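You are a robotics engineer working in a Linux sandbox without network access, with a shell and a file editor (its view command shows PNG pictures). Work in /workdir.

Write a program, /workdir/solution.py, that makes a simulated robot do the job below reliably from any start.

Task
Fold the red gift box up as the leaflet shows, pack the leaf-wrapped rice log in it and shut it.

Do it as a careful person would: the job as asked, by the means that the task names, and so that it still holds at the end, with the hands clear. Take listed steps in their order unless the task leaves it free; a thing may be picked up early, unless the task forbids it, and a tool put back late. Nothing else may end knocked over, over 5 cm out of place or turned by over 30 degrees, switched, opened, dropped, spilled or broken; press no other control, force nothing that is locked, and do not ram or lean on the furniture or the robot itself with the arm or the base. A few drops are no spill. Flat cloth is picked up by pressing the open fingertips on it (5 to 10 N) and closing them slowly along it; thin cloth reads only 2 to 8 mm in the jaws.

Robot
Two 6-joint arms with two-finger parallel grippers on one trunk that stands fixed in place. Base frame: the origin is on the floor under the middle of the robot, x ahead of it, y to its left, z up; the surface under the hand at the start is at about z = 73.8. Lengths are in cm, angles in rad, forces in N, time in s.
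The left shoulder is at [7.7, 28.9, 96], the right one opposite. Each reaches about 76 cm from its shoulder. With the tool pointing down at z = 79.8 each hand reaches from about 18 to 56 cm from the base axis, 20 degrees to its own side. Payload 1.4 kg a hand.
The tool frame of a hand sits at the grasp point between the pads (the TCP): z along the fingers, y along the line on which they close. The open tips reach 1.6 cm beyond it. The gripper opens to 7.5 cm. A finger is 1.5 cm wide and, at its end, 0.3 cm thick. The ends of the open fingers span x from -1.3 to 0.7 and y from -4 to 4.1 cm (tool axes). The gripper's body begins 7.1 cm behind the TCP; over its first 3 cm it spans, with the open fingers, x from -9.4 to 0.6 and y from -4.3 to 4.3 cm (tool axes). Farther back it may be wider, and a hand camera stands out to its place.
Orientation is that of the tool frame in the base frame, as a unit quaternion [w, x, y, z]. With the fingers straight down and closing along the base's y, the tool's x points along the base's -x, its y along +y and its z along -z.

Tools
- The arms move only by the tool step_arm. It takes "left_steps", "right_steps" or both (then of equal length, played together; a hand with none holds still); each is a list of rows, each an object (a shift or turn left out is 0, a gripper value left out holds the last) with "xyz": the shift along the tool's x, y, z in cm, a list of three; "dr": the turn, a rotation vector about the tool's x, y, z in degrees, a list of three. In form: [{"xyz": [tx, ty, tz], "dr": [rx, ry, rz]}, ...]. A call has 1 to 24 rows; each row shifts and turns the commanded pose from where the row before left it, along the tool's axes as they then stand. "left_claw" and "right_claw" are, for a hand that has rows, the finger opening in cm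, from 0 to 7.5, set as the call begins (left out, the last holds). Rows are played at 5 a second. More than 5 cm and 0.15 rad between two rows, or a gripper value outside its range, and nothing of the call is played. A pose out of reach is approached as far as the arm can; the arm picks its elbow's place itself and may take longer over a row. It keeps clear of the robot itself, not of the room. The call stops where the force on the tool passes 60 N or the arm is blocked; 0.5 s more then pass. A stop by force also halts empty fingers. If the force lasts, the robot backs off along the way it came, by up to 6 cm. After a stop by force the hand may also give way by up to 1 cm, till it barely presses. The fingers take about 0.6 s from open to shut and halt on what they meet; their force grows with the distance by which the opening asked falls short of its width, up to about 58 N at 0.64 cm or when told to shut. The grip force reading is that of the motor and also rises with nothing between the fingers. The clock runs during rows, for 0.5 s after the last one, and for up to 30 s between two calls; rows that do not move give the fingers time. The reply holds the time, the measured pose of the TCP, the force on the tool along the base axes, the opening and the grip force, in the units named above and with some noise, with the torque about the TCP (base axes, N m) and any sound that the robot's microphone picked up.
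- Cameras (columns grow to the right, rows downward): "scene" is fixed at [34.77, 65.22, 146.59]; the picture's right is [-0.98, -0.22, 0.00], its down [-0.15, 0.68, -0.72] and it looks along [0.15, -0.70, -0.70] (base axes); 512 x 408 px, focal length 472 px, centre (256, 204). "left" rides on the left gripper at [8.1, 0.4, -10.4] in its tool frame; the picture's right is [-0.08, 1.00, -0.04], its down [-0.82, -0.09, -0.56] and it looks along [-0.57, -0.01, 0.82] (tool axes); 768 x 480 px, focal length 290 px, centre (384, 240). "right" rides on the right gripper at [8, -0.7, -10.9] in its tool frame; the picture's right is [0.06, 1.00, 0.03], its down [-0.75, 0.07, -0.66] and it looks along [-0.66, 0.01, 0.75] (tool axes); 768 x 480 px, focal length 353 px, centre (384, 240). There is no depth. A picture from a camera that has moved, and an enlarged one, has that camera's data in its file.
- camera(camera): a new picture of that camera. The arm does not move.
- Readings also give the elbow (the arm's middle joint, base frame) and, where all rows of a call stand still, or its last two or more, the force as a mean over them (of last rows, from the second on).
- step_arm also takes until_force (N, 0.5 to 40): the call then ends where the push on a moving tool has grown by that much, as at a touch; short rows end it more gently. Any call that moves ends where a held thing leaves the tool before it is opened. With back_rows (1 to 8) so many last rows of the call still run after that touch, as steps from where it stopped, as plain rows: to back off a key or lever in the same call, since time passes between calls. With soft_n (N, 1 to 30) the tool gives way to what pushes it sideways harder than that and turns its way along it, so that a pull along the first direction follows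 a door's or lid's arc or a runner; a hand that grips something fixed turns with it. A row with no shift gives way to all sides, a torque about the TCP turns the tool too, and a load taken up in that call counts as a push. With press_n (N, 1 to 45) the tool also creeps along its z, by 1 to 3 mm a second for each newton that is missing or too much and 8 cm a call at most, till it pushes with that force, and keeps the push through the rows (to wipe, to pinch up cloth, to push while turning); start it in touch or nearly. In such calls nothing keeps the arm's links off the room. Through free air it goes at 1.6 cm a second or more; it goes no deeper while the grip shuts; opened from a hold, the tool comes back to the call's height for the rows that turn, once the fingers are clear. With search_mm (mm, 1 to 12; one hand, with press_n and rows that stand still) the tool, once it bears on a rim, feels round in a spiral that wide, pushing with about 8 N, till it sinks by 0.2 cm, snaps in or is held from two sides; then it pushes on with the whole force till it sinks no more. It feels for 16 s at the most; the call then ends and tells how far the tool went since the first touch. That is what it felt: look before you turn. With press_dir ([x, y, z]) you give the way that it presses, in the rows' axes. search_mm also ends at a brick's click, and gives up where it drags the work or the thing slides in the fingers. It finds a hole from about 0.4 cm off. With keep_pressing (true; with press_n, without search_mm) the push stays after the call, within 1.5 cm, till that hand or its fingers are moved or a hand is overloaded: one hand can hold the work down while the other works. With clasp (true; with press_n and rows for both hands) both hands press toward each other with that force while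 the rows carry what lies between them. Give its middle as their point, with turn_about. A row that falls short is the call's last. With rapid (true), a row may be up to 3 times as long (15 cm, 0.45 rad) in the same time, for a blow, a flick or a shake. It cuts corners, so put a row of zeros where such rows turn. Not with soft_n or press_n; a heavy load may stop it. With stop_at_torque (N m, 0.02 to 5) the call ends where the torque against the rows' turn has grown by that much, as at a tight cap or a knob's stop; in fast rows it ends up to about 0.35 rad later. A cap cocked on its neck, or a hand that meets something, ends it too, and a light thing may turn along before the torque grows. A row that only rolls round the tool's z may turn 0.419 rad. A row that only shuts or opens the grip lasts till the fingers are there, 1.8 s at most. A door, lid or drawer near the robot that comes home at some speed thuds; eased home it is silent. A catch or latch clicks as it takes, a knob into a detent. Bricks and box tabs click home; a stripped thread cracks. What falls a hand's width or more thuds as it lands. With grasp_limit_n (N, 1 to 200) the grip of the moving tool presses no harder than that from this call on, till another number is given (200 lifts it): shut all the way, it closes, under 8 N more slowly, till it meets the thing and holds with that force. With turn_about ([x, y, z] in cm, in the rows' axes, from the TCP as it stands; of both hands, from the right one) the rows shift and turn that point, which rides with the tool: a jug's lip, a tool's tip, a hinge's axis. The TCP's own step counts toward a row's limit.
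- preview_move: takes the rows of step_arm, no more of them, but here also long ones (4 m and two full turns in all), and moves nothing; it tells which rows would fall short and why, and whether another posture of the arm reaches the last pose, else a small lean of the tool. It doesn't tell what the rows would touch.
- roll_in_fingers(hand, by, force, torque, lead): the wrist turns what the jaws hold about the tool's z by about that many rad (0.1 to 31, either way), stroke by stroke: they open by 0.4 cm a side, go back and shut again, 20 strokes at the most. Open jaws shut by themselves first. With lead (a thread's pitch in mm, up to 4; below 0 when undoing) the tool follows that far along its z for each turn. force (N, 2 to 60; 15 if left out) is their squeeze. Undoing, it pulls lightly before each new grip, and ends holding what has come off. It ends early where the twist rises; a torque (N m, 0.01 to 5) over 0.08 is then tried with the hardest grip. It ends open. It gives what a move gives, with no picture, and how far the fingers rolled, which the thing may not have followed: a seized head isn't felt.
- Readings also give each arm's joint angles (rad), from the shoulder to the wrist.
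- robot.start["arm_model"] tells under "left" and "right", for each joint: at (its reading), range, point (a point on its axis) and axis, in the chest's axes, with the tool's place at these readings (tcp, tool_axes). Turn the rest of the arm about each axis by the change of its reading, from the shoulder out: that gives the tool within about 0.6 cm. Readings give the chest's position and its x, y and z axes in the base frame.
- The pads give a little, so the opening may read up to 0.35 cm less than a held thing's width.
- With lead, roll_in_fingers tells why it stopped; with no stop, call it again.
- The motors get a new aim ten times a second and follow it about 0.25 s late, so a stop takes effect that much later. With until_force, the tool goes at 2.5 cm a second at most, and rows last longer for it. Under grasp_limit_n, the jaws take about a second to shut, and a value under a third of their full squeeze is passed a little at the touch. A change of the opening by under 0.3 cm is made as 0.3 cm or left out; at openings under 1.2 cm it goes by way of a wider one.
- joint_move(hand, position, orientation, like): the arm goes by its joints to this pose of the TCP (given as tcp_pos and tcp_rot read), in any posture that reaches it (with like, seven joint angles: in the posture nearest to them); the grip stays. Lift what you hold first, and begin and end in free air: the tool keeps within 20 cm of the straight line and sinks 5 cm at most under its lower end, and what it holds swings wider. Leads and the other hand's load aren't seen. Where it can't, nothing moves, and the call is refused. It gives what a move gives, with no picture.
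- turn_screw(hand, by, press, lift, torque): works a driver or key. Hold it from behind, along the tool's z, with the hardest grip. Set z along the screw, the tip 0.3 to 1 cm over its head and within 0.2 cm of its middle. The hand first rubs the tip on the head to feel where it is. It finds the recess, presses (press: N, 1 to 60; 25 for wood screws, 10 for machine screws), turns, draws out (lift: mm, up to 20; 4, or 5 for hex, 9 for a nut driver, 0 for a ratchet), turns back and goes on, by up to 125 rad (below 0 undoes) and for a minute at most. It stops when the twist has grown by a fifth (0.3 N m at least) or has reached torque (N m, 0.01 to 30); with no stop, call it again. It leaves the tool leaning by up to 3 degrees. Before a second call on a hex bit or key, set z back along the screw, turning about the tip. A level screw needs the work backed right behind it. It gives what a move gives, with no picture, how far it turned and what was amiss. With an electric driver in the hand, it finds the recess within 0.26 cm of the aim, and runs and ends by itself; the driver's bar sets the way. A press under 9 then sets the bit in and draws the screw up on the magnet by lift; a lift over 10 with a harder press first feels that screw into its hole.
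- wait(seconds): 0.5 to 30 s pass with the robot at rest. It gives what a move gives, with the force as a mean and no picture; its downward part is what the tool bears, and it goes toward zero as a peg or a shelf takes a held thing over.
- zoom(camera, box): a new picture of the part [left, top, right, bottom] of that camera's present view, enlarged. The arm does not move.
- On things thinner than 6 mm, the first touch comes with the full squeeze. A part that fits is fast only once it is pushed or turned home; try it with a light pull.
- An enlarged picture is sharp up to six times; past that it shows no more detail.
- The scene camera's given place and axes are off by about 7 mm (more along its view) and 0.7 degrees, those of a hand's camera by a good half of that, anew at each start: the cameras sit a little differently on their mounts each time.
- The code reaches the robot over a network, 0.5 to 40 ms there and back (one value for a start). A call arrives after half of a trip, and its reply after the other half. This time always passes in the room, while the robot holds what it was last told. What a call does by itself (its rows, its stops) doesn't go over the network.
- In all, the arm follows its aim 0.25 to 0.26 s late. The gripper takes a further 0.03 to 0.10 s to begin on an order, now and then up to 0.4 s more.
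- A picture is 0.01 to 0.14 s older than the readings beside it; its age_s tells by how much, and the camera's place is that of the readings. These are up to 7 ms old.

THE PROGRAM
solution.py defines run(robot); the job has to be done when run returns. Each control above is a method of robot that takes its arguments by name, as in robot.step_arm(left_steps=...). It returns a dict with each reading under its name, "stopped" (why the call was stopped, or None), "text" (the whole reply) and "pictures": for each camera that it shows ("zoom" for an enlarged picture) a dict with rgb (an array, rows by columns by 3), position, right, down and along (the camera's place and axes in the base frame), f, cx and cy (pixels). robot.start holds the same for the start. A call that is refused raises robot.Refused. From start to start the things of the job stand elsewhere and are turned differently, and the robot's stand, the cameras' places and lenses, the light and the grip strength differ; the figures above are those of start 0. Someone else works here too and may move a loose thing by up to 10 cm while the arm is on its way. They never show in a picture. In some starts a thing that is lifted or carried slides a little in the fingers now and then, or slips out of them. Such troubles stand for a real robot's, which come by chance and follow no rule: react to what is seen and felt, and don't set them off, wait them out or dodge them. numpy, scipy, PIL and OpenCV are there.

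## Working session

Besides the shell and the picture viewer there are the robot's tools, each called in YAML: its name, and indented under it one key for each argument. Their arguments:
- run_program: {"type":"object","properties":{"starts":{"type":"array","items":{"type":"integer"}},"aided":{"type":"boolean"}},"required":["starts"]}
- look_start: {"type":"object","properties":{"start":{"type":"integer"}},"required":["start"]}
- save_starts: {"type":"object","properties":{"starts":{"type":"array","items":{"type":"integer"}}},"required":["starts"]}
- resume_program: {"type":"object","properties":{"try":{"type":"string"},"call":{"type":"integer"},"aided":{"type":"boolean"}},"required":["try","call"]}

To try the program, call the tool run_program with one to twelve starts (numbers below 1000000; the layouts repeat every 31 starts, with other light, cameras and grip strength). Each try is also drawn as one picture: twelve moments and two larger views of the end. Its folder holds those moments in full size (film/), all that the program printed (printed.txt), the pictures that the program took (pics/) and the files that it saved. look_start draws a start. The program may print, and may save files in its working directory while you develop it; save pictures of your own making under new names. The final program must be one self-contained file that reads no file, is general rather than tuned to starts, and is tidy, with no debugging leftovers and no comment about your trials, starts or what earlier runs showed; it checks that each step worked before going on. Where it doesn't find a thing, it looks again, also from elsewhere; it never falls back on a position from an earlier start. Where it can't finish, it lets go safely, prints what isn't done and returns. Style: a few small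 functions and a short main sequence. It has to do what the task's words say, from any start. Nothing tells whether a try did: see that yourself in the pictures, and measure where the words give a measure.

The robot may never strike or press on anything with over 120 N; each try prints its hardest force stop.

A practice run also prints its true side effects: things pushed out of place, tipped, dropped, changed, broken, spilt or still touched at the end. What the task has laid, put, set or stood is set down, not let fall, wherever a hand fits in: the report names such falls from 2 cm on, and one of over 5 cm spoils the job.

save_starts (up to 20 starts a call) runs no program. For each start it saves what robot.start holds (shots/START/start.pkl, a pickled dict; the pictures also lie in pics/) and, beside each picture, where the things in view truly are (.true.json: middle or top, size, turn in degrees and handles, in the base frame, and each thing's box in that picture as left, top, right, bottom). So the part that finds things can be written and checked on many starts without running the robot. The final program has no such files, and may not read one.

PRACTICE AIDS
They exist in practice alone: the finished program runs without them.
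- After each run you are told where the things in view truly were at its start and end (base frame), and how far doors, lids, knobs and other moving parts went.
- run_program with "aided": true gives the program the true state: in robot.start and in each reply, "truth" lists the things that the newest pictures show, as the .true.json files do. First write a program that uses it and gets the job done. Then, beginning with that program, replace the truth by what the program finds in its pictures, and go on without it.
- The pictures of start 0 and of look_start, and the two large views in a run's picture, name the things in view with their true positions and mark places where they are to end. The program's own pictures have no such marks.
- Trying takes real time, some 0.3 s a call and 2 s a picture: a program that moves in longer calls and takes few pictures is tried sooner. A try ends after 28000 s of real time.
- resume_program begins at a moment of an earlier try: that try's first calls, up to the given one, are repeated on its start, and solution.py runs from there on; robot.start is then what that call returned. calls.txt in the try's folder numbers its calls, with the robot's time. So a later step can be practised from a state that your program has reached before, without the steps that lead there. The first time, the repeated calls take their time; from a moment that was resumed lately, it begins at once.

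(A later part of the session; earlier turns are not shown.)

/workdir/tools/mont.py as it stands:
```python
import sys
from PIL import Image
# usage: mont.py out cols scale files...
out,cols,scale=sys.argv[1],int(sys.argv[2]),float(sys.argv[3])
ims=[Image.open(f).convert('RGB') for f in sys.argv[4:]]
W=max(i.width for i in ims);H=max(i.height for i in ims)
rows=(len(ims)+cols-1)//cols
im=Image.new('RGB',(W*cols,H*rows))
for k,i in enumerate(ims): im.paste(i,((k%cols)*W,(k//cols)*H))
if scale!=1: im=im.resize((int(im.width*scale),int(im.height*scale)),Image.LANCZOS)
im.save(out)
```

View /tmp/m.png

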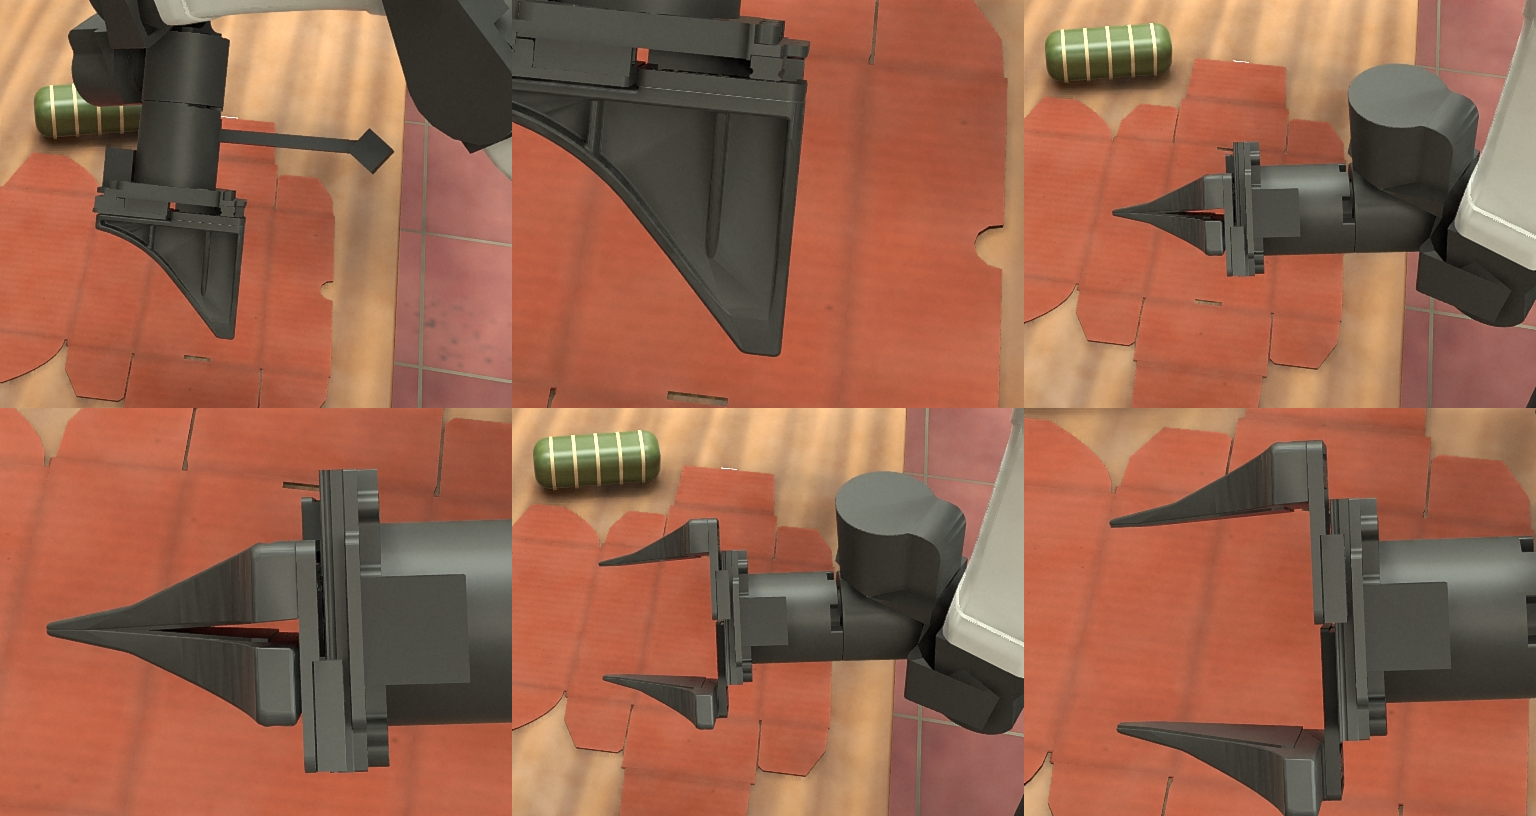

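```bash
cd /workdir && cat > /tmp/geo.py <<'E'
import json,numpy as np
np.set_printoptions(precision=3,suppress=True)
acc={}
for i in range(31):
    T={}
    for c in ['scene','left','right']:
        for t in json.load(open(f'shots/{i}/pics/000_{c}.true.json'))['things']:
            T[t['name']]=t
    b=T['red gift box']; a=np.radians(b['yaw']+90); c=np.array(b['centre'])
    R=np.array([[np.cos(a),np.sin(a),0],[-np.sin(a),np.cos(a),0],[0,0,1]])
    for n,t in T.items():
        if 'pivot' in t and n.startswith('red'):
            s=np.array([1,-1 if 'right' in n else 1,1]); m=n.replace('right ','').replace('left ','')[13:]
            for k in ('centre','pivot','handles'):
                if k in t: acc.setdefault((m,k),[]).append(s*(R@(np.ravel(t[k])-c)))
    acc.setdefault(('z','z'),[]).append([b['foot_top_z'][1]-b['foot_top_z'][0],c[2]-b['foot_top_z'][0],0])
for k in sorted(acc): print(k,len(acc[k]),np.mean(acc[k],0),np.std(acc[k],0))
E
python3 /tmp/geo.py
cat dev/base0.py - > solution.py <<'E'
def run(robot):
    c=robot.start['pictures']['scene']
    def z(p,half=50):
        d=np.array(p)-c['position']
        u=c['cx']+c['f']*(d@c['right'])/(d@c['along']); v=c['cy']+c['f']*(d@c['down'])/(d@c['along'])
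        robot.zoom(camera='scene',box=[max(0,u-half*1.25),max(0,v-half),u+half*1.25,v+half])
    for x in (41,55,68):
        for y in (-8,6.6,21):
            z([x,y,74],42)
E
```

```text
('back ear', 'centre') 41 [ 7.805 11.055  0.002] [0.058 0.054 0.015]
('back ear', 'handles') 41 [ 7.422 12.729  0.005] [0.071 0.056 0.022]
('back ear', 'pivot') 41 [8.018 8.834 0.   ] [0.056 0.056 0.   ]
('back wall', 'centre') 30 [ 7.956 -0.017  0.   ] [0.038 0.043 0.   ]
('back wall', 'pivot') 30 [ 5.087 -0.019  0.003] [0.048 0.053 0.018]
('front ear', 'centre') 43 [-7.773 11.058  0.   ] [0.071 0.057 0.   ]
('front ear', 'handles') 43 [-7.399 12.737  0.   ] [0.075 0.059 0.   ]
('front ear', 'pivot') 43 [-7.998  8.839  0.   ] [0.067 0.052 0.   ]
('front wall', 'centre') 23 [-7.923  0.007  0.   ] [0.029 0.059 0.   ]
('front wall', 'pivot') 23 [-5.103  0.     0.   ] [0.042 0.047 0.   ]
('inner wall', 'centre') 32 [ 0.035 18.052  0.   ] [0.1   0.039 0.   ]
('inner wall', 'handles') 32 [ 0.045 20.08   0.   ] [0.11  0.044 0.   ]
('inner wall', 'pivot') 32 [ 0.029 15.267  0.   ] [0.089 0.043 0.   ]
('lid', 'centre') 18 [15.793 -0.012  0.   ] [0.04  0.088 0.   ]
('lid', 'pivot') 18 [10.795 -0.023  0.   ] [0.049 0.075 0.   ]
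('lid wing', 'centre') 28 [15.915 10.354  0.   ] [0.057 0.088 0.   ]
('lid wing', 'handles') 28 [16.936 12.332  0.   ] [0.075 0.093 0.   ]
('lid wing', 'pivot') 28 [15.732  8.249  0.   ] [0.054 0.081 0.   ]
('outer wall', 'centre') 47 [ 0.011 11.949  0.   ] [0.076 0.04  0.   ]
('outer wall', 'pivot') 47 [0.007 9.075 0.   ] [0.056 0.042 0.   ]
('tuck flap', 'centre') 13 [23.334 -0.013 -0.015] [0.039 0.12  0.036]
('tuck flap', 'handles') 13 [25.084 -0.023 -0.015] [0.059 0.128 0.036]
('tuck flap', 'pivot') 13 [20.76  -0.014 -0.008] [0.038 0.12  0.027]
('wall top', 'centre') 39 [ 0.023 15.03   0.   ] [0.086 0.041 0.   ]
('wall top', 'pivot') 39 [ 0.022 14.781  0.   ] [0.082 0.034 0.   ]
('z', 'z') 31 [0.203 0.1   0.   ] [0.018 0.    0.   ]
```

run_program:
  starts: [21]
  aided: true

```text
start 21: the program ran to its end; ended at 0 s after 9 calls; force stops 0; side effects: none; picture: runs/005_start21/film.png
truly, at the start (base frame, cm): red gift box middle [48.1, 6.6, 74.0], turned -89.0 degrees; leaf-wrapped rice log middle [69.9, -12.1, 76.1], turned -17.0 degrees; red gift box inside top [48.5, 6.6, 74.1], turned -89.0 degrees; glass with sweet milk middle [46.5, -54.7, 78.2], turned -105.0 degrees; filter chamber middle [50.3, -46.7, 76.7], turned -104.0 degrees; coffee serving tray middle [53.8, -70.0, 75.0], turned -124.0 degrees; filter plate middle [68.2, -58.7, 75.0], turned -49.0 degrees; red gift box left inner wall middle [48.0, 24.7, 74.0], turned to -0.0 degrees (shut 90.0, open 0.0); red gift box left front ear middle [40.3, 17.6, 74.0], turned to -0.0 degrees (shut 90.0, open 0.0); red gift box left wall top middle [48.0, 21.7, 74.0], turned to -0.0 degrees (shut 90.0, open 0.0); filter press middle [45.2, -89.7, 75.7], turned -91.0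 degrees
truly, at the end (base frame, cm): red gift box middle [48.1, 6.6, 74.0], turned -89.0 degrees; leaf-wrapped rice log middle [69.9, -12.1, 76.1], turned -17.0 degrees; red gift box inside top [48.5, 6.6, 74.1], turned -89.0 degrees; glass with sweet milk middle [46.5, -54.7, 78.2], turned -105.0 degrees; filter chamber middle [50.3, -46.7, 76.7], turned -104.0 degrees; coffee serving tray middle [53.8, -70.0, 75.0], turned -124.0 degrees; filter plate middle [68.2, -58.7, 75.0], turned -49.0 degrees; red gift box left inner wall middle [48.0, 24.7, 74.0], turned to -0.0 degrees (shut 90.0, open 0.0); red gift box left front ear middle [40.3, 17.6, 74.0], turned to -0.0 degrees (shut 90.0, open 0.0); red gift box left wall top middle [48.0, 21.7, 74.0], turned to -0.0 degrees (shut 90.0, open 0.0); filter press middle [45.2, -89.7, 75.7], turned -91.0 degrees
truly, parts that move: red gift box left inner wall turns from 90 (shut) to 0 (open) degrees: -0 at the start, -0 to -0 on the way, -0 at the end; red gift box left front ear turns from 90 (shut) to 0 (open) degrees: -0 at the start, -0 to -0 on the way, -0 at the end; red gift box left wall top turns from 90 (shut) to 0 (open) degrees: -0 at the start, -0 to -0 on the way, -0 at the end
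```

```bash
cd /workdir && cat > tools/pic.py <<'E'
import json,numpy as np,cv2
from PIL import Image
def load(path):
    path=path.replace('.png','').replace('.json','')
    d=json.load(open(path+'.json'))
    for k in ('position','right','down','along'): d[k]=np.array(d[k])
    d['rgb']=np.array(Image.open(path+'.png').convert('RGB'))
    return d
def proj(c,P):
    d=np.asarray(P)-c['position']; z=d@c['along']
    return np.stack([c['cx']+c['f']*(d@c['right'])/z-0.5,c['cy']+c['f']*(d@c['down'])/z-0.5],-1)
E
cat > /tmp/rect.py <<'E'
import sys; sys.path.insert(0,'tools')
from pic import *
S=40
u=np.arange(28,-13,-1/S); v=np.arange(23,-23,-1/S)
V,U=np.meshgrid(v,u)
a=np.radians(0.5)
P=np.stack([48.1+U*np.cos(a)-V*np.sin(a),6.6+U*np.sin(a)+V*np.cos(a),74.1+0*U],-1)
acc=np.zeros(U.shape+(3,));w=np.zeros(U.shape)
for i in range(1,10):
    c=load(f'runs/005_start21/pics/00{i}_zoom')
    q=proj(c,P).astype(np.float32)
    m=(q[...,0]>2)&(q[...,0]<509)&(q[...,1]>2)&(q[...,1]<405)
    acc+=cv2.remap(c['rgb'],q[...,0],q[...,1],cv2.INTER_LINEAR)*m[...,None]; w+=m
im=(acc/np.maximum(w,1)[...,None]).astype(np.uint8)
Image.fromarray(im).save('/tmp/rect.png')
E
python3 /tmp/rect.py
```

```text
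(no output)
```

View /tmp/rect.png

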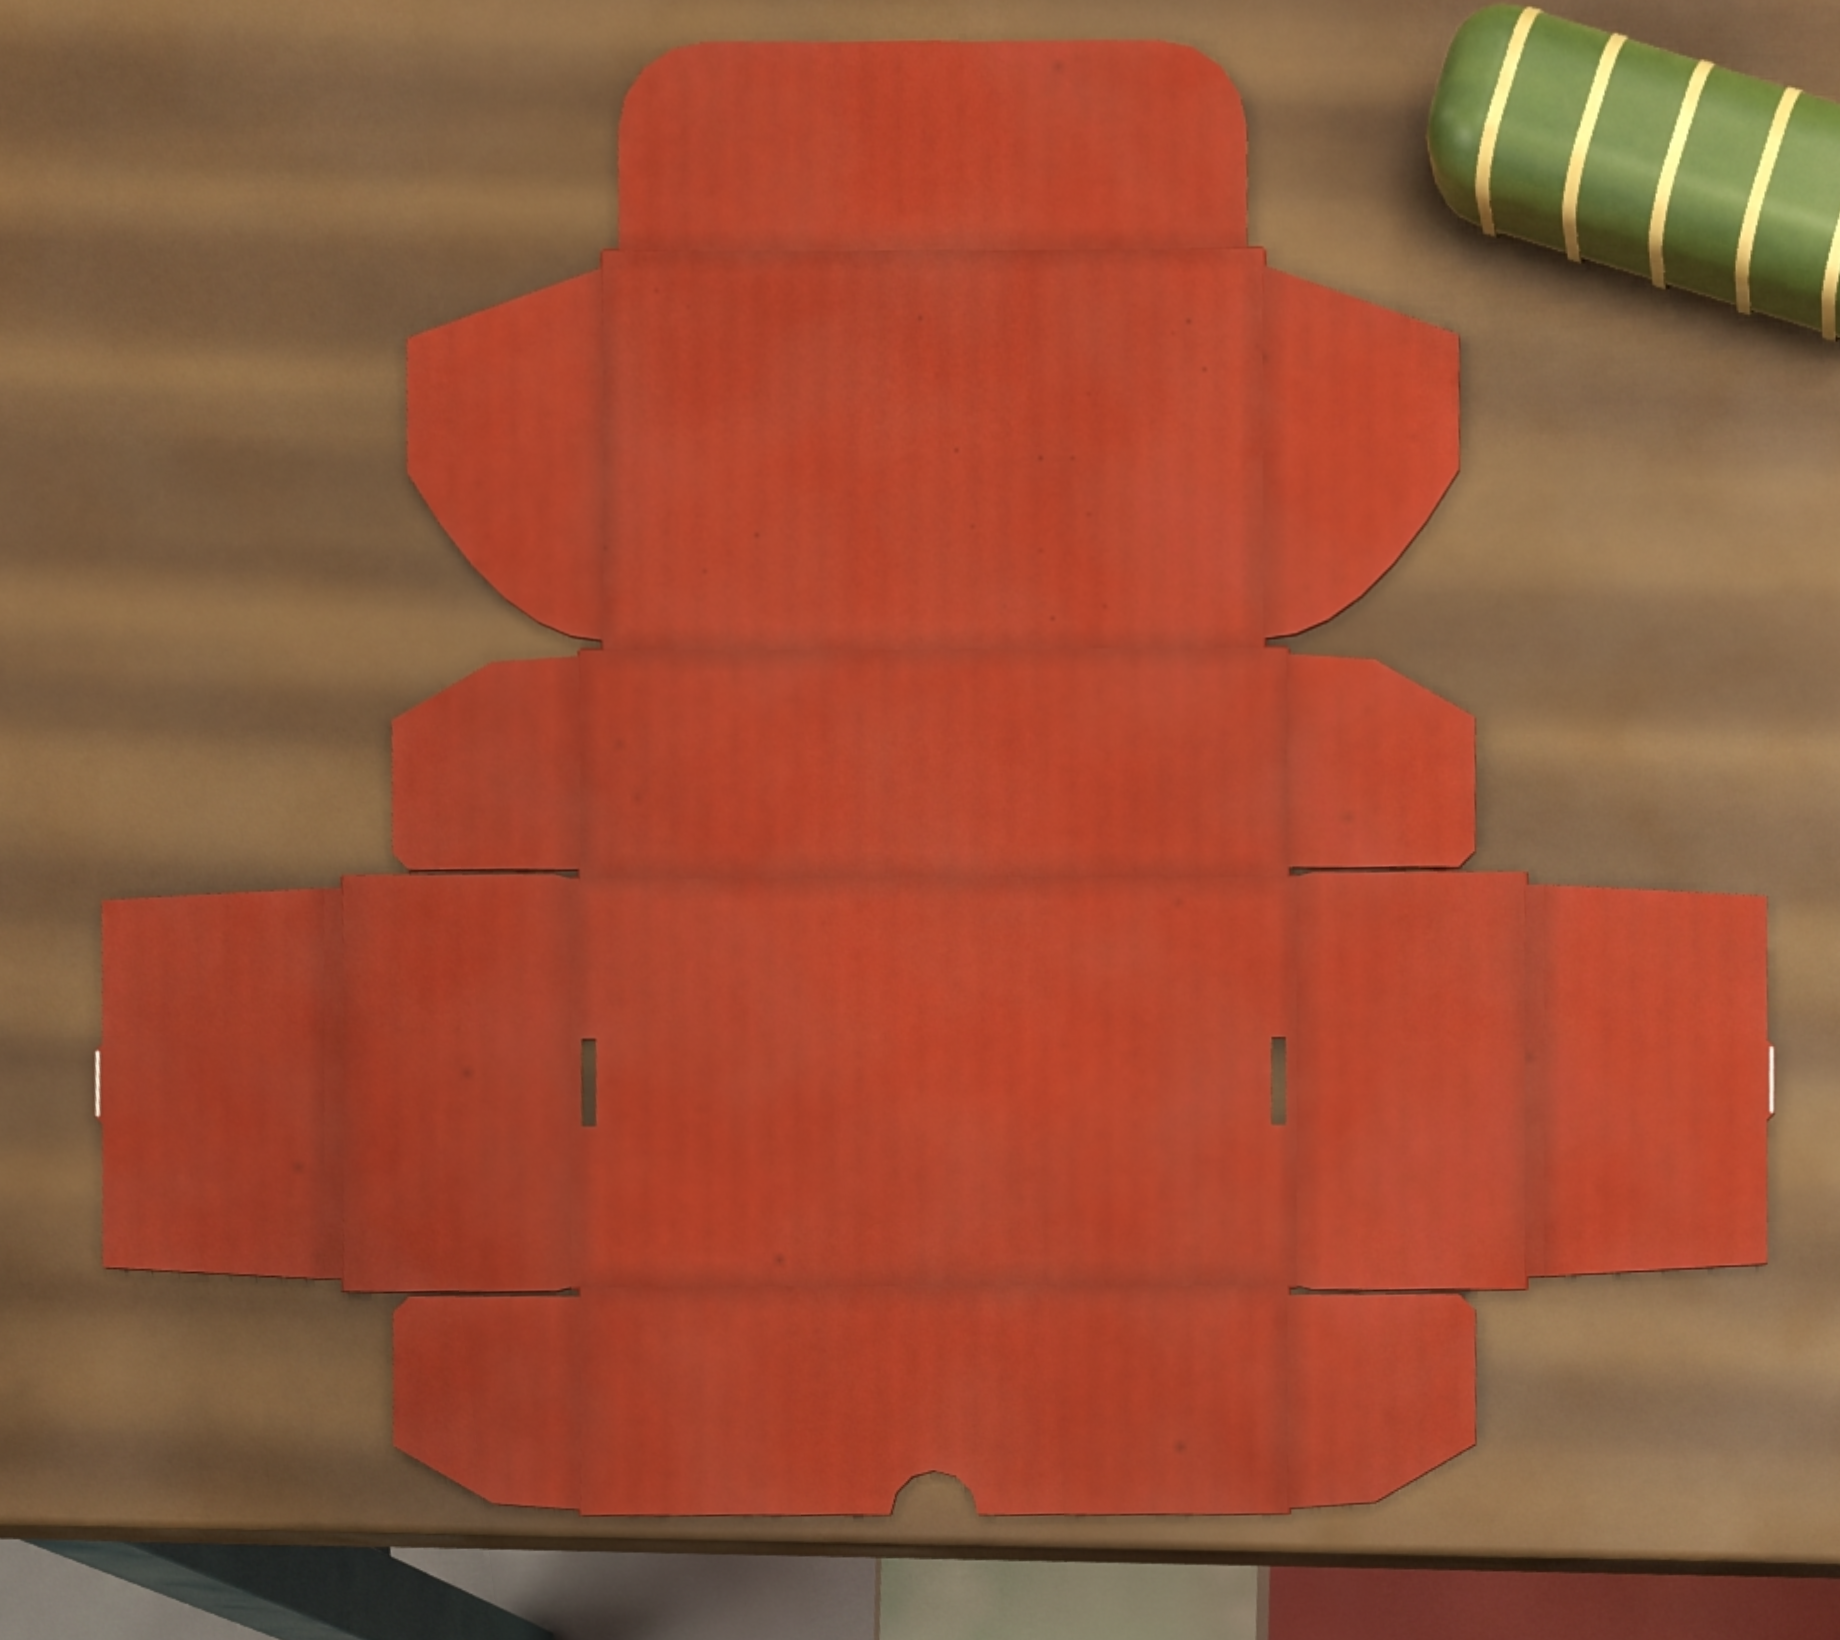

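```bash
cd /workdir
cat > dev/base1.py <<'E'
import numpy as np, time, os, pickle, cv2
from scipy.spatial.transform import Rotation as Rot
from scipy.optimize import least_squares
np.set_printoptions(precision=2, suppress=True, linewidth=200)
def q2R(q): return Rot.from_quat([q[1],q[2],q[3],q[0]]).as_matrix()
def unit(v): v=np.asarray(v,float); return v/np.linalg.norm(v)
def rot(v): return cv2.Rodrigues(np.asarray(v,float))[0]
def rotvec(R): return Rot.from_matrix(R).as_rotvec()
def frame(z,y):
    z=unit(z); y=np.asarray(y,float); y=unit(y-z*(y@z)); return np.c_[np.cross(y,z),y,z]
def framex(z,x):
    z=unit(z); x=np.asarray(x,float); x=unit(x-z*(x@z)); return np.c_[x,np.cross(z,x),z]
J=[0,1,3,4,5,6]
class Kin:
    def __init__(s,start,h):
        m=start['arm_model'][h]; c=np.array(start['chest position'])
        s.at=np.array(m['at'])[J]; s.lim=np.array(m['range'])[J]
        s.pt=np.array(m['point'])[J]+c; s.ax=np.array([unit(m['axis'][j]) for j in J])
        s.p0=np.array(m['tcp'])+c; s.R0=Rot.from_matrix(np.array(m['tool_axes']).T).as_matrix()
    def fk(s,q,jac=False):
        R=np.eye(3); t=np.zeros(3); A=[];P=[]
        for a,p,d in zip(s.ax,s.pt,q-s.at):
            A.append(R@a); P.append(R@p+t)
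            Rj=rot(a*d); t=t+R@(p-Rj@p); R=R@Rj
        p=R@s.p0+t
        if jac:
            A=np.array(A);P=np.array(P); return p,R@s.R0,np.r_[np.cross(A,p-P).T,A.T],P
        return p,R@s.R0
    def ik(s,p,R,q):
        q=np.array(q,float); W=np.array([1,1,1,20,20,20.])
        for i in range(40):
            pp,RR,Jm,_=s.fk(q,True)
            e=np.r_[p-pp,cv2.Rodrigues(R@RR.T)[0].ravel()]*W
            if np.linalg.norm(e)<0.01: break
            Jm=Jm*W[:,None]
            d=np.linalg.solve(Jm.T@Jm+np.eye(6)*1.0,Jm.T@e)
            q=np.clip(q+d/max(1,abs(d).max()/0.4),s.lim[:,0],s.lim[:,1])
        return q,np.linalg.norm(e)
    def margin(s,q): return np.minimum(q-s.lim[:,0],s.lim[:,1]-q).min()
class Bot:
    def __init__(s,robot,start=None):
        s.r=robot; s.last=robot.start; s.start=start or robot.start
        s.kin={h:Kin(s.start,h) for h in ('left','right')}
        s.cmd={h:s.pose(h) for h in ('left','right')}
        s.verbose=False
    def q(s,h): return np.array(s.last[h+'_joint angles'])[J]
    def pose(s,h): return np.array(s.last[h+'_tcp_pos'],float),q2R(s.last[h+'_tcp_rot'])
    def path(s,h,poses,claw=None,step=3.0,hold=0,**kw):
        p0,R0=s.cmd[h]; rows=[]
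        for p,R in poses:
            p=np.array(p,float); R=R0 if R is None else R
            rv=rotvec(R0.T@R)
            n=max(1,int(np.ceil(max(np.linalg.norm(p-p0)/step,np.linalg.norm(rv)/0.14))))
            for i in range(n):
                rows.append({'xyz':((R0@rot(rv*i/n)).T@(p-p0)/n).tolist(),'dr':np.degrees(rv/n).tolist()})
            p0,R0=p,R
        rows+=[{'xyz':[0,0,0]}]*hold
        for k in range(0,len(rows),24):
            a={h+'_steps':rows[k:k+24]}
            if claw is not None: a[h+'_claw']=claw
            s.last=s.r.step_arm(**a,**kw)
            extra=[l for l in s.last['text'].split('\n') if not l.startswith(('time:','left_','right_','chest','left joints allow','right joints allow'))]
            if extra or s.last['stopped']: print('   !!',s.last['stopped'],extra)
        s.cmd[h]=(p,R)
        pm,Rm=s.pose(h)
        if s.verbose: print('%.1f'%s.last['time'],h,'cmd',p,'err',pm-p,'rot',np.degrees(rotvec(Rm@R.T)).round(1),'F',s.last[h+'_contact_force'])
        return s.last
    def go(s,h,p,R=None,**kw): return s.path(h,[(p,R)],**kw)
    def goq(s,h,q,**kw):
        q0=s.q(h); n=int(abs(q-q0).max()/0.1)+1
        return s.path(h,[s.kin[h].fk(q0+(q-q0)*(i+1)/n) for i in range(n)],step=4.5,**kw)
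E
cat dev/base1.py - > solution.py <<'E'
def run(robot):
    b=Bot(robot); rng=np.random.default_rng(1)
    box=[t for t in robot.start['truth'] if t['name']=='red gift box'][0]; c=np.array(box['centre'])
    data=[]
    park={'left':np.array([0,0.31,1.566,1.25,1.57,0]),'right':np.array([0,0.31,1.566,1.25,1.57,0])}
    for h in park: b.goq(h,park[h])
    for h in park:
        K=b.kin[h]; n=0
        while n<22:
            R=rot(np.r_[rng.normal(0,0.45,2),0])@rot([0,0,rng.uniform(-3,3)])@frame([0,0,-1],[0,1,0])
            if R[2,2]>-0.6: continue
            al=R@[-0.5,0,0.86]
            if al[2]>-0.6: continue
            cam=c+[4,0,0]-al*rng.uniform(24,34)+np.r_[rng.normal(0,3,2),0]
            p=cam-R@[8,0,-10.5]
            if p[2]<c[2]+9: continue
            q,e=K.ik(p,R,K.at)
            if e>0.05 or K.margin(q)<0.12 or q[2]>2.6: continue
            if min(K.fk(b.q(h)+(q-b.q(h))*t)[0][2] for t in np.linspace(0,1,10))<c[2]+8: continue
            b.goq(h,q,claw=0 if n%2 else 7.5,hold=1)
            r=robot.camera(camera=h); n+=1
            data.append((h,r))
        b.goq(h,park[h])
    pickle.dump((robot.start,data),open('cal.pkl','wb'))
E
```

```text
(no output)
```

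run_program:
  starts: [0,17,25]
  aided: true

```text
start 0: the program ran to its end; ended at 197 s after 102 calls; force stops 0; side effects: none; picture: runs/006_start0/film.png
truly, at the start (base frame, cm): red gift box middle [42.1, 5.6, 73.9], turned -86.0 degrees; leaf-wrapped rice log middle [56.2, -11.8, 76.0], turned -72.0 degrees; red gift box inside top [42.5, 5.6, 74.0], turned -86.0 degrees; red gift box left front ear middle [33.7, 16.1, 73.9], turned to -0.0 degrees (shut 90.0, open 0.0); red gift box front wall middle [34.2, 5.1, 73.9], turned to -0.0 degrees (shut 90.0, open 0.0); red gift box right inner wall middle [43.2, -12.4, 73.9], turned to -0.0 degrees (shut 90.0, open 0.0); red gift box right wall top middle [43.1, -9.4, 73.9], turned to -0.0 degrees (shut 90.0, open 0.0); red gift box left outer wall middle [41.4, 17.5, 73.9], turned to -0.0 degrees (shut 90.0, open 0.0); red gift box right front ear middle [35.1, -5.9, 73.9], turned to -0.0 degrees (shut 90.0, open 0.0); red gift box left wall top middle [41.2, 20.6, 73.9], turned to -0.0 degrees (shut 90.0, open 0.0); red gift box right outer wall middle [42.9, -6.3, 73.9], turned to -0.0 degrees (shut 90.0, open 0.0); red gift box left inner wall middle [41.0, 23.6, 73.9], turned to -0.0 degrees (shut 90.0, open 0.0); red gift box left back ear middle [49.2, 17.1, 73.9], turned to -0.0 degrees (shut 90.0, open 0.0); red gift box back wall middle [50.1, 6.1, 73.9], turned to -0.0 degrees (shut 90.0, open 0.0); red gift box right back ear middle [50.6, -5.0, 73.9], turned to -0.0 degrees (shut 90.0, open 0.0); filter chamber middle [44.2, -40.7, 76.5], turned -90.0 degrees
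truly, at the end (base frame, cm): red gift box middle [42.1, 5.6, 73.9], turned -86.0 degrees; leaf-wrapped rice log middle [56.2, -11.8, 76.0], turned -72.0 degrees; red gift box inside top [42.5, 5.6, 74.0], turned -86.0 degrees; red gift box left inner wall middle [41.0, 23.6, 73.9], turned to -0.0 degrees (shut 90.0, open 0.0); filter chamber middle [44.2, -40.7, 76.5], turned -90.0 degrees; red gift box left wall top middle [41.2, 20.6, 73.9], turned to -0.0 degrees (shut 90.0, open 0.0); red gift box left outer wall middle [41.4, 17.5, 73.9], turned to -0.0 degrees (shut 90.0, open 0.0); red gift box left front ear middle [33.7, 16.1, 73.9], turned to -0.0 degrees (shut 90.0, open 0.0); red gift box left back ear middle [49.2, 17.1, 73.9], turned to -0.0 degrees (shut 90.0, open 0.0); red gift box right inner wall middle [43.2, -12.4, 73.9], turned to -0.0 degrees (shut 90.0, open 0.0); glass with sweet milk middle [31.6, -50.5, 78.0], turned -86.0 degrees; red gift box right wall top middle [43.1, -9.4, 73.9], turned to -0.0 degrees (shut 90.0, open 0.0); filter plate middle [58.7, -40.3, 74.8], turned -34.0 degrees; red gift box right front ear middle [35.1, -5.9, 73.9], turned to -0.0 degrees (shut 90.0, open 0.0); red gift box right outer wall middle [42.9, -6.3, 73.9], turned to -0.0 degrees (shut 90.0, open 0.0); red gift box left lid wing middle [57.4, 16.9, 73.9], turned to -0.0 degrees (shut 90.0, open 0.0)
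truly, parts that move: red gift box left front ear turns from 90 (shut) to 0 (open) degrees: -0 at the start, -0 to -0 on the way, -0 at the end; red gift box front wall turns from 90 (shut) to 0 (open) degrees: -0 at the start, -0 to -0 on the way, -0 at the end; red gift box right inner wall turns from 90 (shut) to 0 (open) degrees: -0 at the start, -0 to -0 on the way, -0 at the end; red gift box right wall top turns from 90 (shut) to 0 (open) degrees: -0 at the start, -0 to -0 on the way, -0 at the end; red gift box left outer wall turns from 90 (shut) to 0 (open) degrees: -0 at the start, -0 to -0 on the way, -0 at the end; red gift box right front ear turns from 90 (shut) to 0 (open) degrees: -0 at the start, -0 to -0 on the way, -0 at the end; red gift box left wall top turns from 90 (shut) to 0 (open) degrees: -0 at the start, -0 to -0 on the way, -0 at the end; red gift box right outer wall turns from 90 (shut) to 0 (open) degrees: -0 at the start, -0 to -0 on the way, -0 at the end

start 17: the program ran to its end; ended at 193 s after 104 calls; force stops 0; side effects: none; picture: runs/006_start17/film.png
truly, at the start (base frame, cm): red gift box middle [36.3, 6.3, 73.7], turned -95.0 degrees; leaf-wrapped rice log middle [46.0, -20.4, 75.8], turned 148.0 degrees; red gift box inside top [36.7, 6.3, 73.8], turned -95.0 degrees; glass with sweet milk middle [36.7, -56.3, 77.4], turned -68.0 degrees; filter chamber middle [34.2, -47.5, 76.0], turned -64.0 degrees; red gift box left front ear middle [29.6, 18.1, 73.7], turned to -0.0 degrees (shut 90.0, open 0.0); red gift box left outer wall middle [37.4, 18.2, 73.7], turned to -0.0 degrees (shut 90.0, open 0.0); red gift box front wall middle [28.4, 7.1, 73.7], turned to -0.0 degrees (shut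 90.0, open 0.0); red gift box left wall top middle [37.7, 21.3, 73.7], turned to -0.0 degrees (shut 90.0, open 0.0); filter plate middle [52.6, -49.0, 74.5], turned -102.0 degrees; red gift box left inner wall middle [38.0, 24.3, 73.7], turned to -0.0 degrees (shut 90.0, open 0.0); red gift box left back ear middle [45.1, 16.6, 73.7], turned to -0.0 degrees (shut 90.0, open 0.0); red gift box back wall middle [44.2, 5.6, 73.7], turned to -0.0 degrees (shut 90.0, open 0.0); coffee serving tray middle [48.0, -70.7, 74.6], turned -95.0 degrees; red gift box right front ear middle [27.5, -4.0, 73.7], turned to -0.0 degrees (shut 90.0, open 0.0); red gift box right outer wall middle [35.2, -5.6, 73.7], turned to -0.0 degrees (shut 90.0, open 0.0)
truly, at the end (base frame, cm): red gift box middle [36.3, 6.3, 73.7], turned -95.0 degrees; leaf-wrapped rice log middle [46.0, -20.4, 75.8], turned 148.0 degrees; red gift box inside top [36.7, 6.3, 73.8], turned -95.0 degrees; red gift box left inner wall middle [38.0, 24.3, 73.7], turned to -0.0 degrees (shut 90.0, open 0.0); red gift box left wall top middle [37.7, 21.3, 73.7], turned to -0.0 degrees (shut 90.0, open 0.0); red gift box left outer wall middle [37.4, 18.2, 73.7], turned to -0.0 degrees (shut 90.0, open 0.0); red gift box left front ear middle [29.6, 18.1, 73.7], turned to -0.0 degrees (shut 90.0, open 0.0); red gift box left back ear middle [45.1, 16.6, 73.7], turned to -0.0 degrees (shut 90.0, open 0.0); filter chamber middle [34.2, -47.5, 76.0], turned -64.0 degrees; red gift box right inner wall middle [34.6, -11.6, 73.7], turned to -0.0 degrees (shut 90.0, open 0.0); red gift box right wall top middle [34.9, -8.6, 73.7], turned to -0.0 degrees (shut 90.0, open 0.0); red gift box left lid wing middle [53.1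, 15.2, 73.7], turned to -0.0 degrees (shut 90.0, open 0.0); filter plate middle [52.6, -49.0, 74.5], turned -102.0 degrees; red gift box front wall middle [28.4, 7.1, 73.7], turned to -0.0 degrees (shut 90.0, open 0.0); red gift box right outer wall middle [35.2, -5.6, 73.7], turned to -0.0 degrees (shut 90.0, open 0.0); glass with sweet milk middle [36.7, -56.3, 77.4], turned -68.0 degrees
truly, parts that move: red gift box left front ear turns from 90 (shut) to 0 (open) degrees: -0 at the start, -0 to -0 on the way, -0 at the end; red gift box left outer wall turns from 90 (shut) to 0 (open) degrees: -0 at the start, -0 to -0 on the way, -0 at the end; red gift box front wall turns from 90 (shut) to 0 (open) degrees: -0 at the start, -0 to -0 on the way, -0 at the end; red gift box left wall top turns from 90 (shut) to 0 (open) degrees: -0 at the start, -0 to -0 on the way, -0 at the end; red gift box left inner wall turns from 90 (shut) to 0 (open) degrees: -0 at the start, -0 to -0 on the way, -0 at the end; red gift box left back ear turns from 90 (shut) to 0 (open) degrees: -0 at the start, -0 to -0 on the way, -0 at the end; red gift box back wall turns from 90 (shut) to 0 (open) degrees: -0 at the start, -0 to -0 on the way, -0 at the end; red gift box right front ear turns from 90 (shut) to 0 (open) degrees: -0 at the start, -0 to -0 on the way, -0 at the end

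start 25: the program ran to its end; ended at 198 s after 103 calls; force stops 0; side effects: none; picture: runs/006_start25/film.png
truly, at the start (base frame, cm): red gift box middle [40.6, 5.2, 73.9], turned -103.0 degrees; leaf-wrapped rice log middle [63.2, -14.6, 76.0], turned 40.0 degrees; red gift box inside top [40.9, 5.1, 74.0], turned -103.0 degrees; red gift box front wall middle [32.8, 6.9, 73.9], turned to -0.0 degrees (shut 90.0, open 0.0); red gift box left front ear middle [35.4, 17.7, 73.9], turned to -0.0 degrees (shut 90.0, open 0.0); filter chamber middle [45.2, -48.2, 76.5], turned -132.0 degrees; glass with sweet milk middle [46.0, -58.7, 78.0], turned -140.0 degrees; red gift box left outer wall middle [43.2, 16.8, 73.9], turned to -0.0 degrees (shut 90.0, open 0.0); red gift box right front ear middle [30.5, -3.9, 73.9], turned to -0.0 degrees (shut 90.0, open 0.0); red gift box left wall top middle [43.9, 19.8, 73.9], turned to -0.0 degrees (shut 90.0, open 0.0); red gift box right outer wall middle [37.9, -6.5, 73.9], turned to -0.0 degrees (shut 90.0, open 0.0); red gift box left inner wall middle [44.5, 22.8, 73.9], turned to -0.0 degrees (shut 90.0, open 0.0); red gift box back wall middle [48.3, 3.4, 73.9], turned to -0.0 degrees (shut 90.0, open 0.0); red gift box left back ear middle [50.6, 14.3, 73.9], turned to -0.0 degrees (shut 90.0, open 0.0); red gift box right wall top middle [37.2, -9.5, 73.9], turned to -0.0 degrees (shut 90.0, open 0.0); red gift box right back ear middle [45.7, -7.3, 73.9], turned to -0.0 degrees (shut 90.0, open 0.0)
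truly, at the end (base frame, cm): red gift box middle [40.6, 5.2, 73.9], turned -103.0 degrees; leaf-wrapped rice log middle [63.2, -14.6, 76.0], turned 40.0 degrees; red gift box inside top [40.9, 5.1, 74.0], turned -103.0 degrees; red gift box left inner wall middle [44.5, 22.8, 73.9], turned to -0.0 degrees (shut 90.0, open 0.0); red gift box left wall top middle [43.9, 19.8, 73.9], turned to -0.0 degrees (shut 90.0, open 0.0); red gift box left front ear middle [35.4, 17.7, 73.9], turned to -0.0 degrees (shut 90.0, open 0.0); red gift box left outer wall middle [43.2, 16.8, 73.9], turned to -0.0 degrees (shut 90.0, open 0.0); red gift box right inner wall middle [36.6, -12.4, 73.9], turned to -0.0 degrees (shut 90.0, open 0.0); filter chamber middle [45.2, -48.2, 76.5], turned -132.0 degrees; red gift box left back ear middle [50.6, 14.3, 73.9], turned to -0.0 degrees (shut 90.0, open 0.0); red gift box right wall top middle [37.2, -9.5, 73.9], turned to -0.0 degrees (shut 90.0, open 0.0); red gift box front wall middle [32.8, 6.9, 73.9], turned to -0.0 degrees (shut 90.0, open 0.0); red gift box right outer wall middle [37.9, -6.5, 73.9], turned to -0.0 degrees (shut 90.0, open 0.0); red gift box right back ear middle [45.7, -7.3, 73.9], turned to -0.0 degrees (shut 90.0, open 0.0); red gift box right front ear middle [30.5, -3.9, 73.9], turned to -0.0 degrees (shut 90.0, open 0.0); red gift box right lid wing middle [53.8, -8.4, 73.9], turned to -0.0 degrees (shut 90.0, open 0.0)
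truly, parts that move: red gift box front wall turns from 90 (shut) to 0 (open) degrees: -0 at the start, -0 to -0 on the way, -0 at the end; red gift box left front ear turns from 90 (shut) to 0 (open) degrees: -0 at the start, -0 to -0 on the way, -0 at the end; red gift box left outer wall turns from 90 (shut) to 0 (open) degrees: -0 at the start, -0 to -0 on the way, -0 at the end; red gift box right front ear turns from 90 (shut) to 0 (open) degrees: -0 at the start, -0 to -0 on the way, -0 at the end; red gift box left wall top turns from 90 (shut) to 0 (open) degrees: -0 at the start, -0 to -0 on the way, -0 at the end; red gift box right outer wall turns from 90 (shut) to 0 (open) degrees: -0 at the start, -0 to -0 on the way, -0 at the end; red gift box left inner wall turns from 90 (shut) to 0 (open) degrees: -0 at the start, -0 to -0 on the way, -0 at the end; red gift box back wall turns from 90 (shut) to 0 (open) degrees: -0 at the start, -0 to -0 on the way, -0 at the end
```

```bash
cd /workdir && cat runs/006_start*/printed.txt | cut -c1-300 | head -8; cat > dev/flat.py <<'E'
import numpy as np, cv2
from scipy.ndimage import map_coordinates
from scipy.optimize import least_squares
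HALF=[(-10.78,1.1),(-10.78,8.85),(-10.66,8.85),(-10.5,11.05),(-9.05,13.52),(-5.7,13.52),None,(-5.2,13.6),(-5.2,14.78),(-4.9,14.78),(-4.6,20.8),(-1,20.8),None,(1,20.8),(4.6,20.8),(4.9,14.78),(5.2,14.78),(5.2,13.6),None,
 (5.7,13.52),(9.05,13.52),(10.5,11.05),None,(11.5,9.9),(12.1,10.7),(12.9,11.5),(13.95,12.3),(15.25,13.13),(18.6,13.13),(20.35,8.27),(20.76,8.27),(20.76,7.85),(23.75,7.85),(24.6,7.68),(25.3,7.2),(25.8,6.5),(25.98,5.65),(25.98,0)]
def outline(step=0.5):
    P=[];N=[]
    for a,b in zip(HALF[:-1],HALF[1:]):
        if a is None or b is None: continue
        a=np.array(a);b=np.array(b);L=np.linalg.norm(b-a)
        if L<0.6: continue
        n=int(L/step); t=(b-a)/L
        for i in range(n):
            p=a+(b-a)*(i+.5)/n
            for s in (1,-1): P.append([p[0],s*p[1],0]); N.append([-t[1],s*t[0],0])
    return np.array(P),np.array(N)
OP,ON=outline()
def rot(v): return cv2.Rodrigues(np.asarray(v,float))[0]
def camR(c): return np.c_[c['right'],c['down'],c['along']]
def prj(c,C,R,P):
    d=(P-C)@R
    return np.c_[c['cx']+c['f']*d[:,0]/d[:,2]-.5,c['cy']+c['f']*d[:,1]/d[:,2]-.5]
def fitcam(c,cen,yaw,draw=None):
    Rb=rot([0,0,yaw]); P=OP@Rb.T+cen; N=ON@Rb.T
    facing=((c['position']-P)*N).sum(1)>0
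    P=P+np.where(facing,-0.08,0.08)[:,None]*[0,0,1]
    im=cv2.GaussianBlur(c['rgb'].astype(np.float32),(0,0),0.7)
    red=(im[...,0]-im[...,1])/(im[...,0]+im[...,1]+20); br=im[...,0]
    x=np.zeros(6); C0=c['position'];R0=camR(c)
    f=lambda x,P: prj(c,C0+x[:3],rot(x[3:])@R0,P)
    for rng in (45,35,25,16,10,6,4,4):
        a=f(x,P); T=f(x,P+np.cross([0,0,1],N)*0.1)-a; n=np.c_[T[:,1],-T[:,0]]; n/=np.linalg.norm(n,axis=1)[:,None]
        n*=np.sign(((f(x,P+N*.1)-a)*n).sum(1))[:,None]
        s=np.arange(-rng-3,rng+3.1,0.5); Q=a[:,None]+n[:,None]*s[None,:,None]
        v=map_coordinates(red,[Q[...,1],Q[...,0]],order=1,cval=np.nan); bb=map_coordinates(br,[Q[...,1],Q[...,0]],order=1)
        g=np.nan_to_num(v[:,4:-8]-v[:,8:-4]); g*= (v[:,:-12]>0.25)*(bb[:,12:]>75)
        k=g.argmax(1); ok=g.max(1)>0.05
        tgt=a+n*s[6:-6][k][:,None]
        res=lambda x: np.r_[((f(x,P[ok])-tgt[ok])*n[ok]).sum(1),x[:3]/1.0,x[3:]/0.08]
        sol=least_squares(res,x,loss='cauchy',f_scale=max(0.7,rng/6)); x=sol.x
    r=sol.fun[:-6]; inl=abs(r)<1.5
    cov=np.linalg.inv(sol.jac.T@sol.jac)
    if draw:
        o=c['rgb'].copy()
        for p in f(x*0,P): cv2.circle(o,(int(p[0]),int(p[1])),1,(0,0,255),-1)
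        for p in f(x,P): cv2.circle(o,(int(round(p[0])),int(round(p[1]))),1,(0,255,0),-1)
        cv2.imwrite(draw,o[...,::-1])
    return x,inl.sum(),r[inl].std(),np.sqrt(np.diag(cov)),(P[ok][inl],tgt[ok][inl],n[ok][inl])
E
cat > /tmp/cal.py <<'E'
import sys; sys.path.insert(0,'dev')
from base1 import *; from flat import *
out={}
for s in (0,17,25):
    st,data=pickle.load(open(f'runs/006_start{s}/cal.pkl','rb'))
    box=[t for t in st['truth'] if t['name']=='red gift box'][0]
    L=[]
    for i,(h,r) in enumerate(data):
        c=r['pictures'][h]
        x,n,sd,cv,m=fitcam(c,np.array(box['centre']),np.radians(box['yaw']+90),f'/tmp/f{s}_{i:02d}.png')
        p=np.array(r[h+'_tcp_pos']);R=q2R(r[h+'_tcp_rot'])
        dp=c['position']+x[:3]+rot(x[3:])@(p-c['position'])-p
        if s==0: print(h[0],i,n,'%.2f'%sd,'q',np.array(r[h+'_joint angles'])[J].round(1),'dtcp',dp,'drot',np.degrees(x[3:]).round(1),'tool',np.degrees(R.T@x[3:]).round(1),'sd %.2f'%cv[:3].max())
        r=dict(r); r['pictures']={h:{k:v for k,v in c.items() if k!='rgb'}}
        L.append((h,r,x,n,sd,cv,m))
    st=dict(st); st.pop('pictures'); out[s]=(st,L)
pickle.dump(out,open('dev/cal_fit.pkl','wb'))
E
python3 /tmp/cal.py; python3 tools/mont.py /tmp/m.png 3 0.65 /tmp/f0_0[0-2].png /tmp/f0_2[2-4].png /tmp/f25_2[2-4].png
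```

```text
Traceback (most recent call last):
  File "/tmp/cal.py", line 11, in <module>
    p=np.array(r[h+'_tcp_pos']);R=q2R(r[h+'_tcp_rot'])
               ~^^^^^^^^^^^^^^
KeyError: 'left_tcp_pos'
Traceback (most recent call last):
  File "/workdir/tools/mont.py", line 5, in <module>
    ims=[Image.open(f).convert('RGB') for f in sys.argv[4:]]
         ~~~~~~~~~~^^^
FileNotFoundError: [Errno 2] No such file or directory: '/tmp/f0_2[2-4].png'
```

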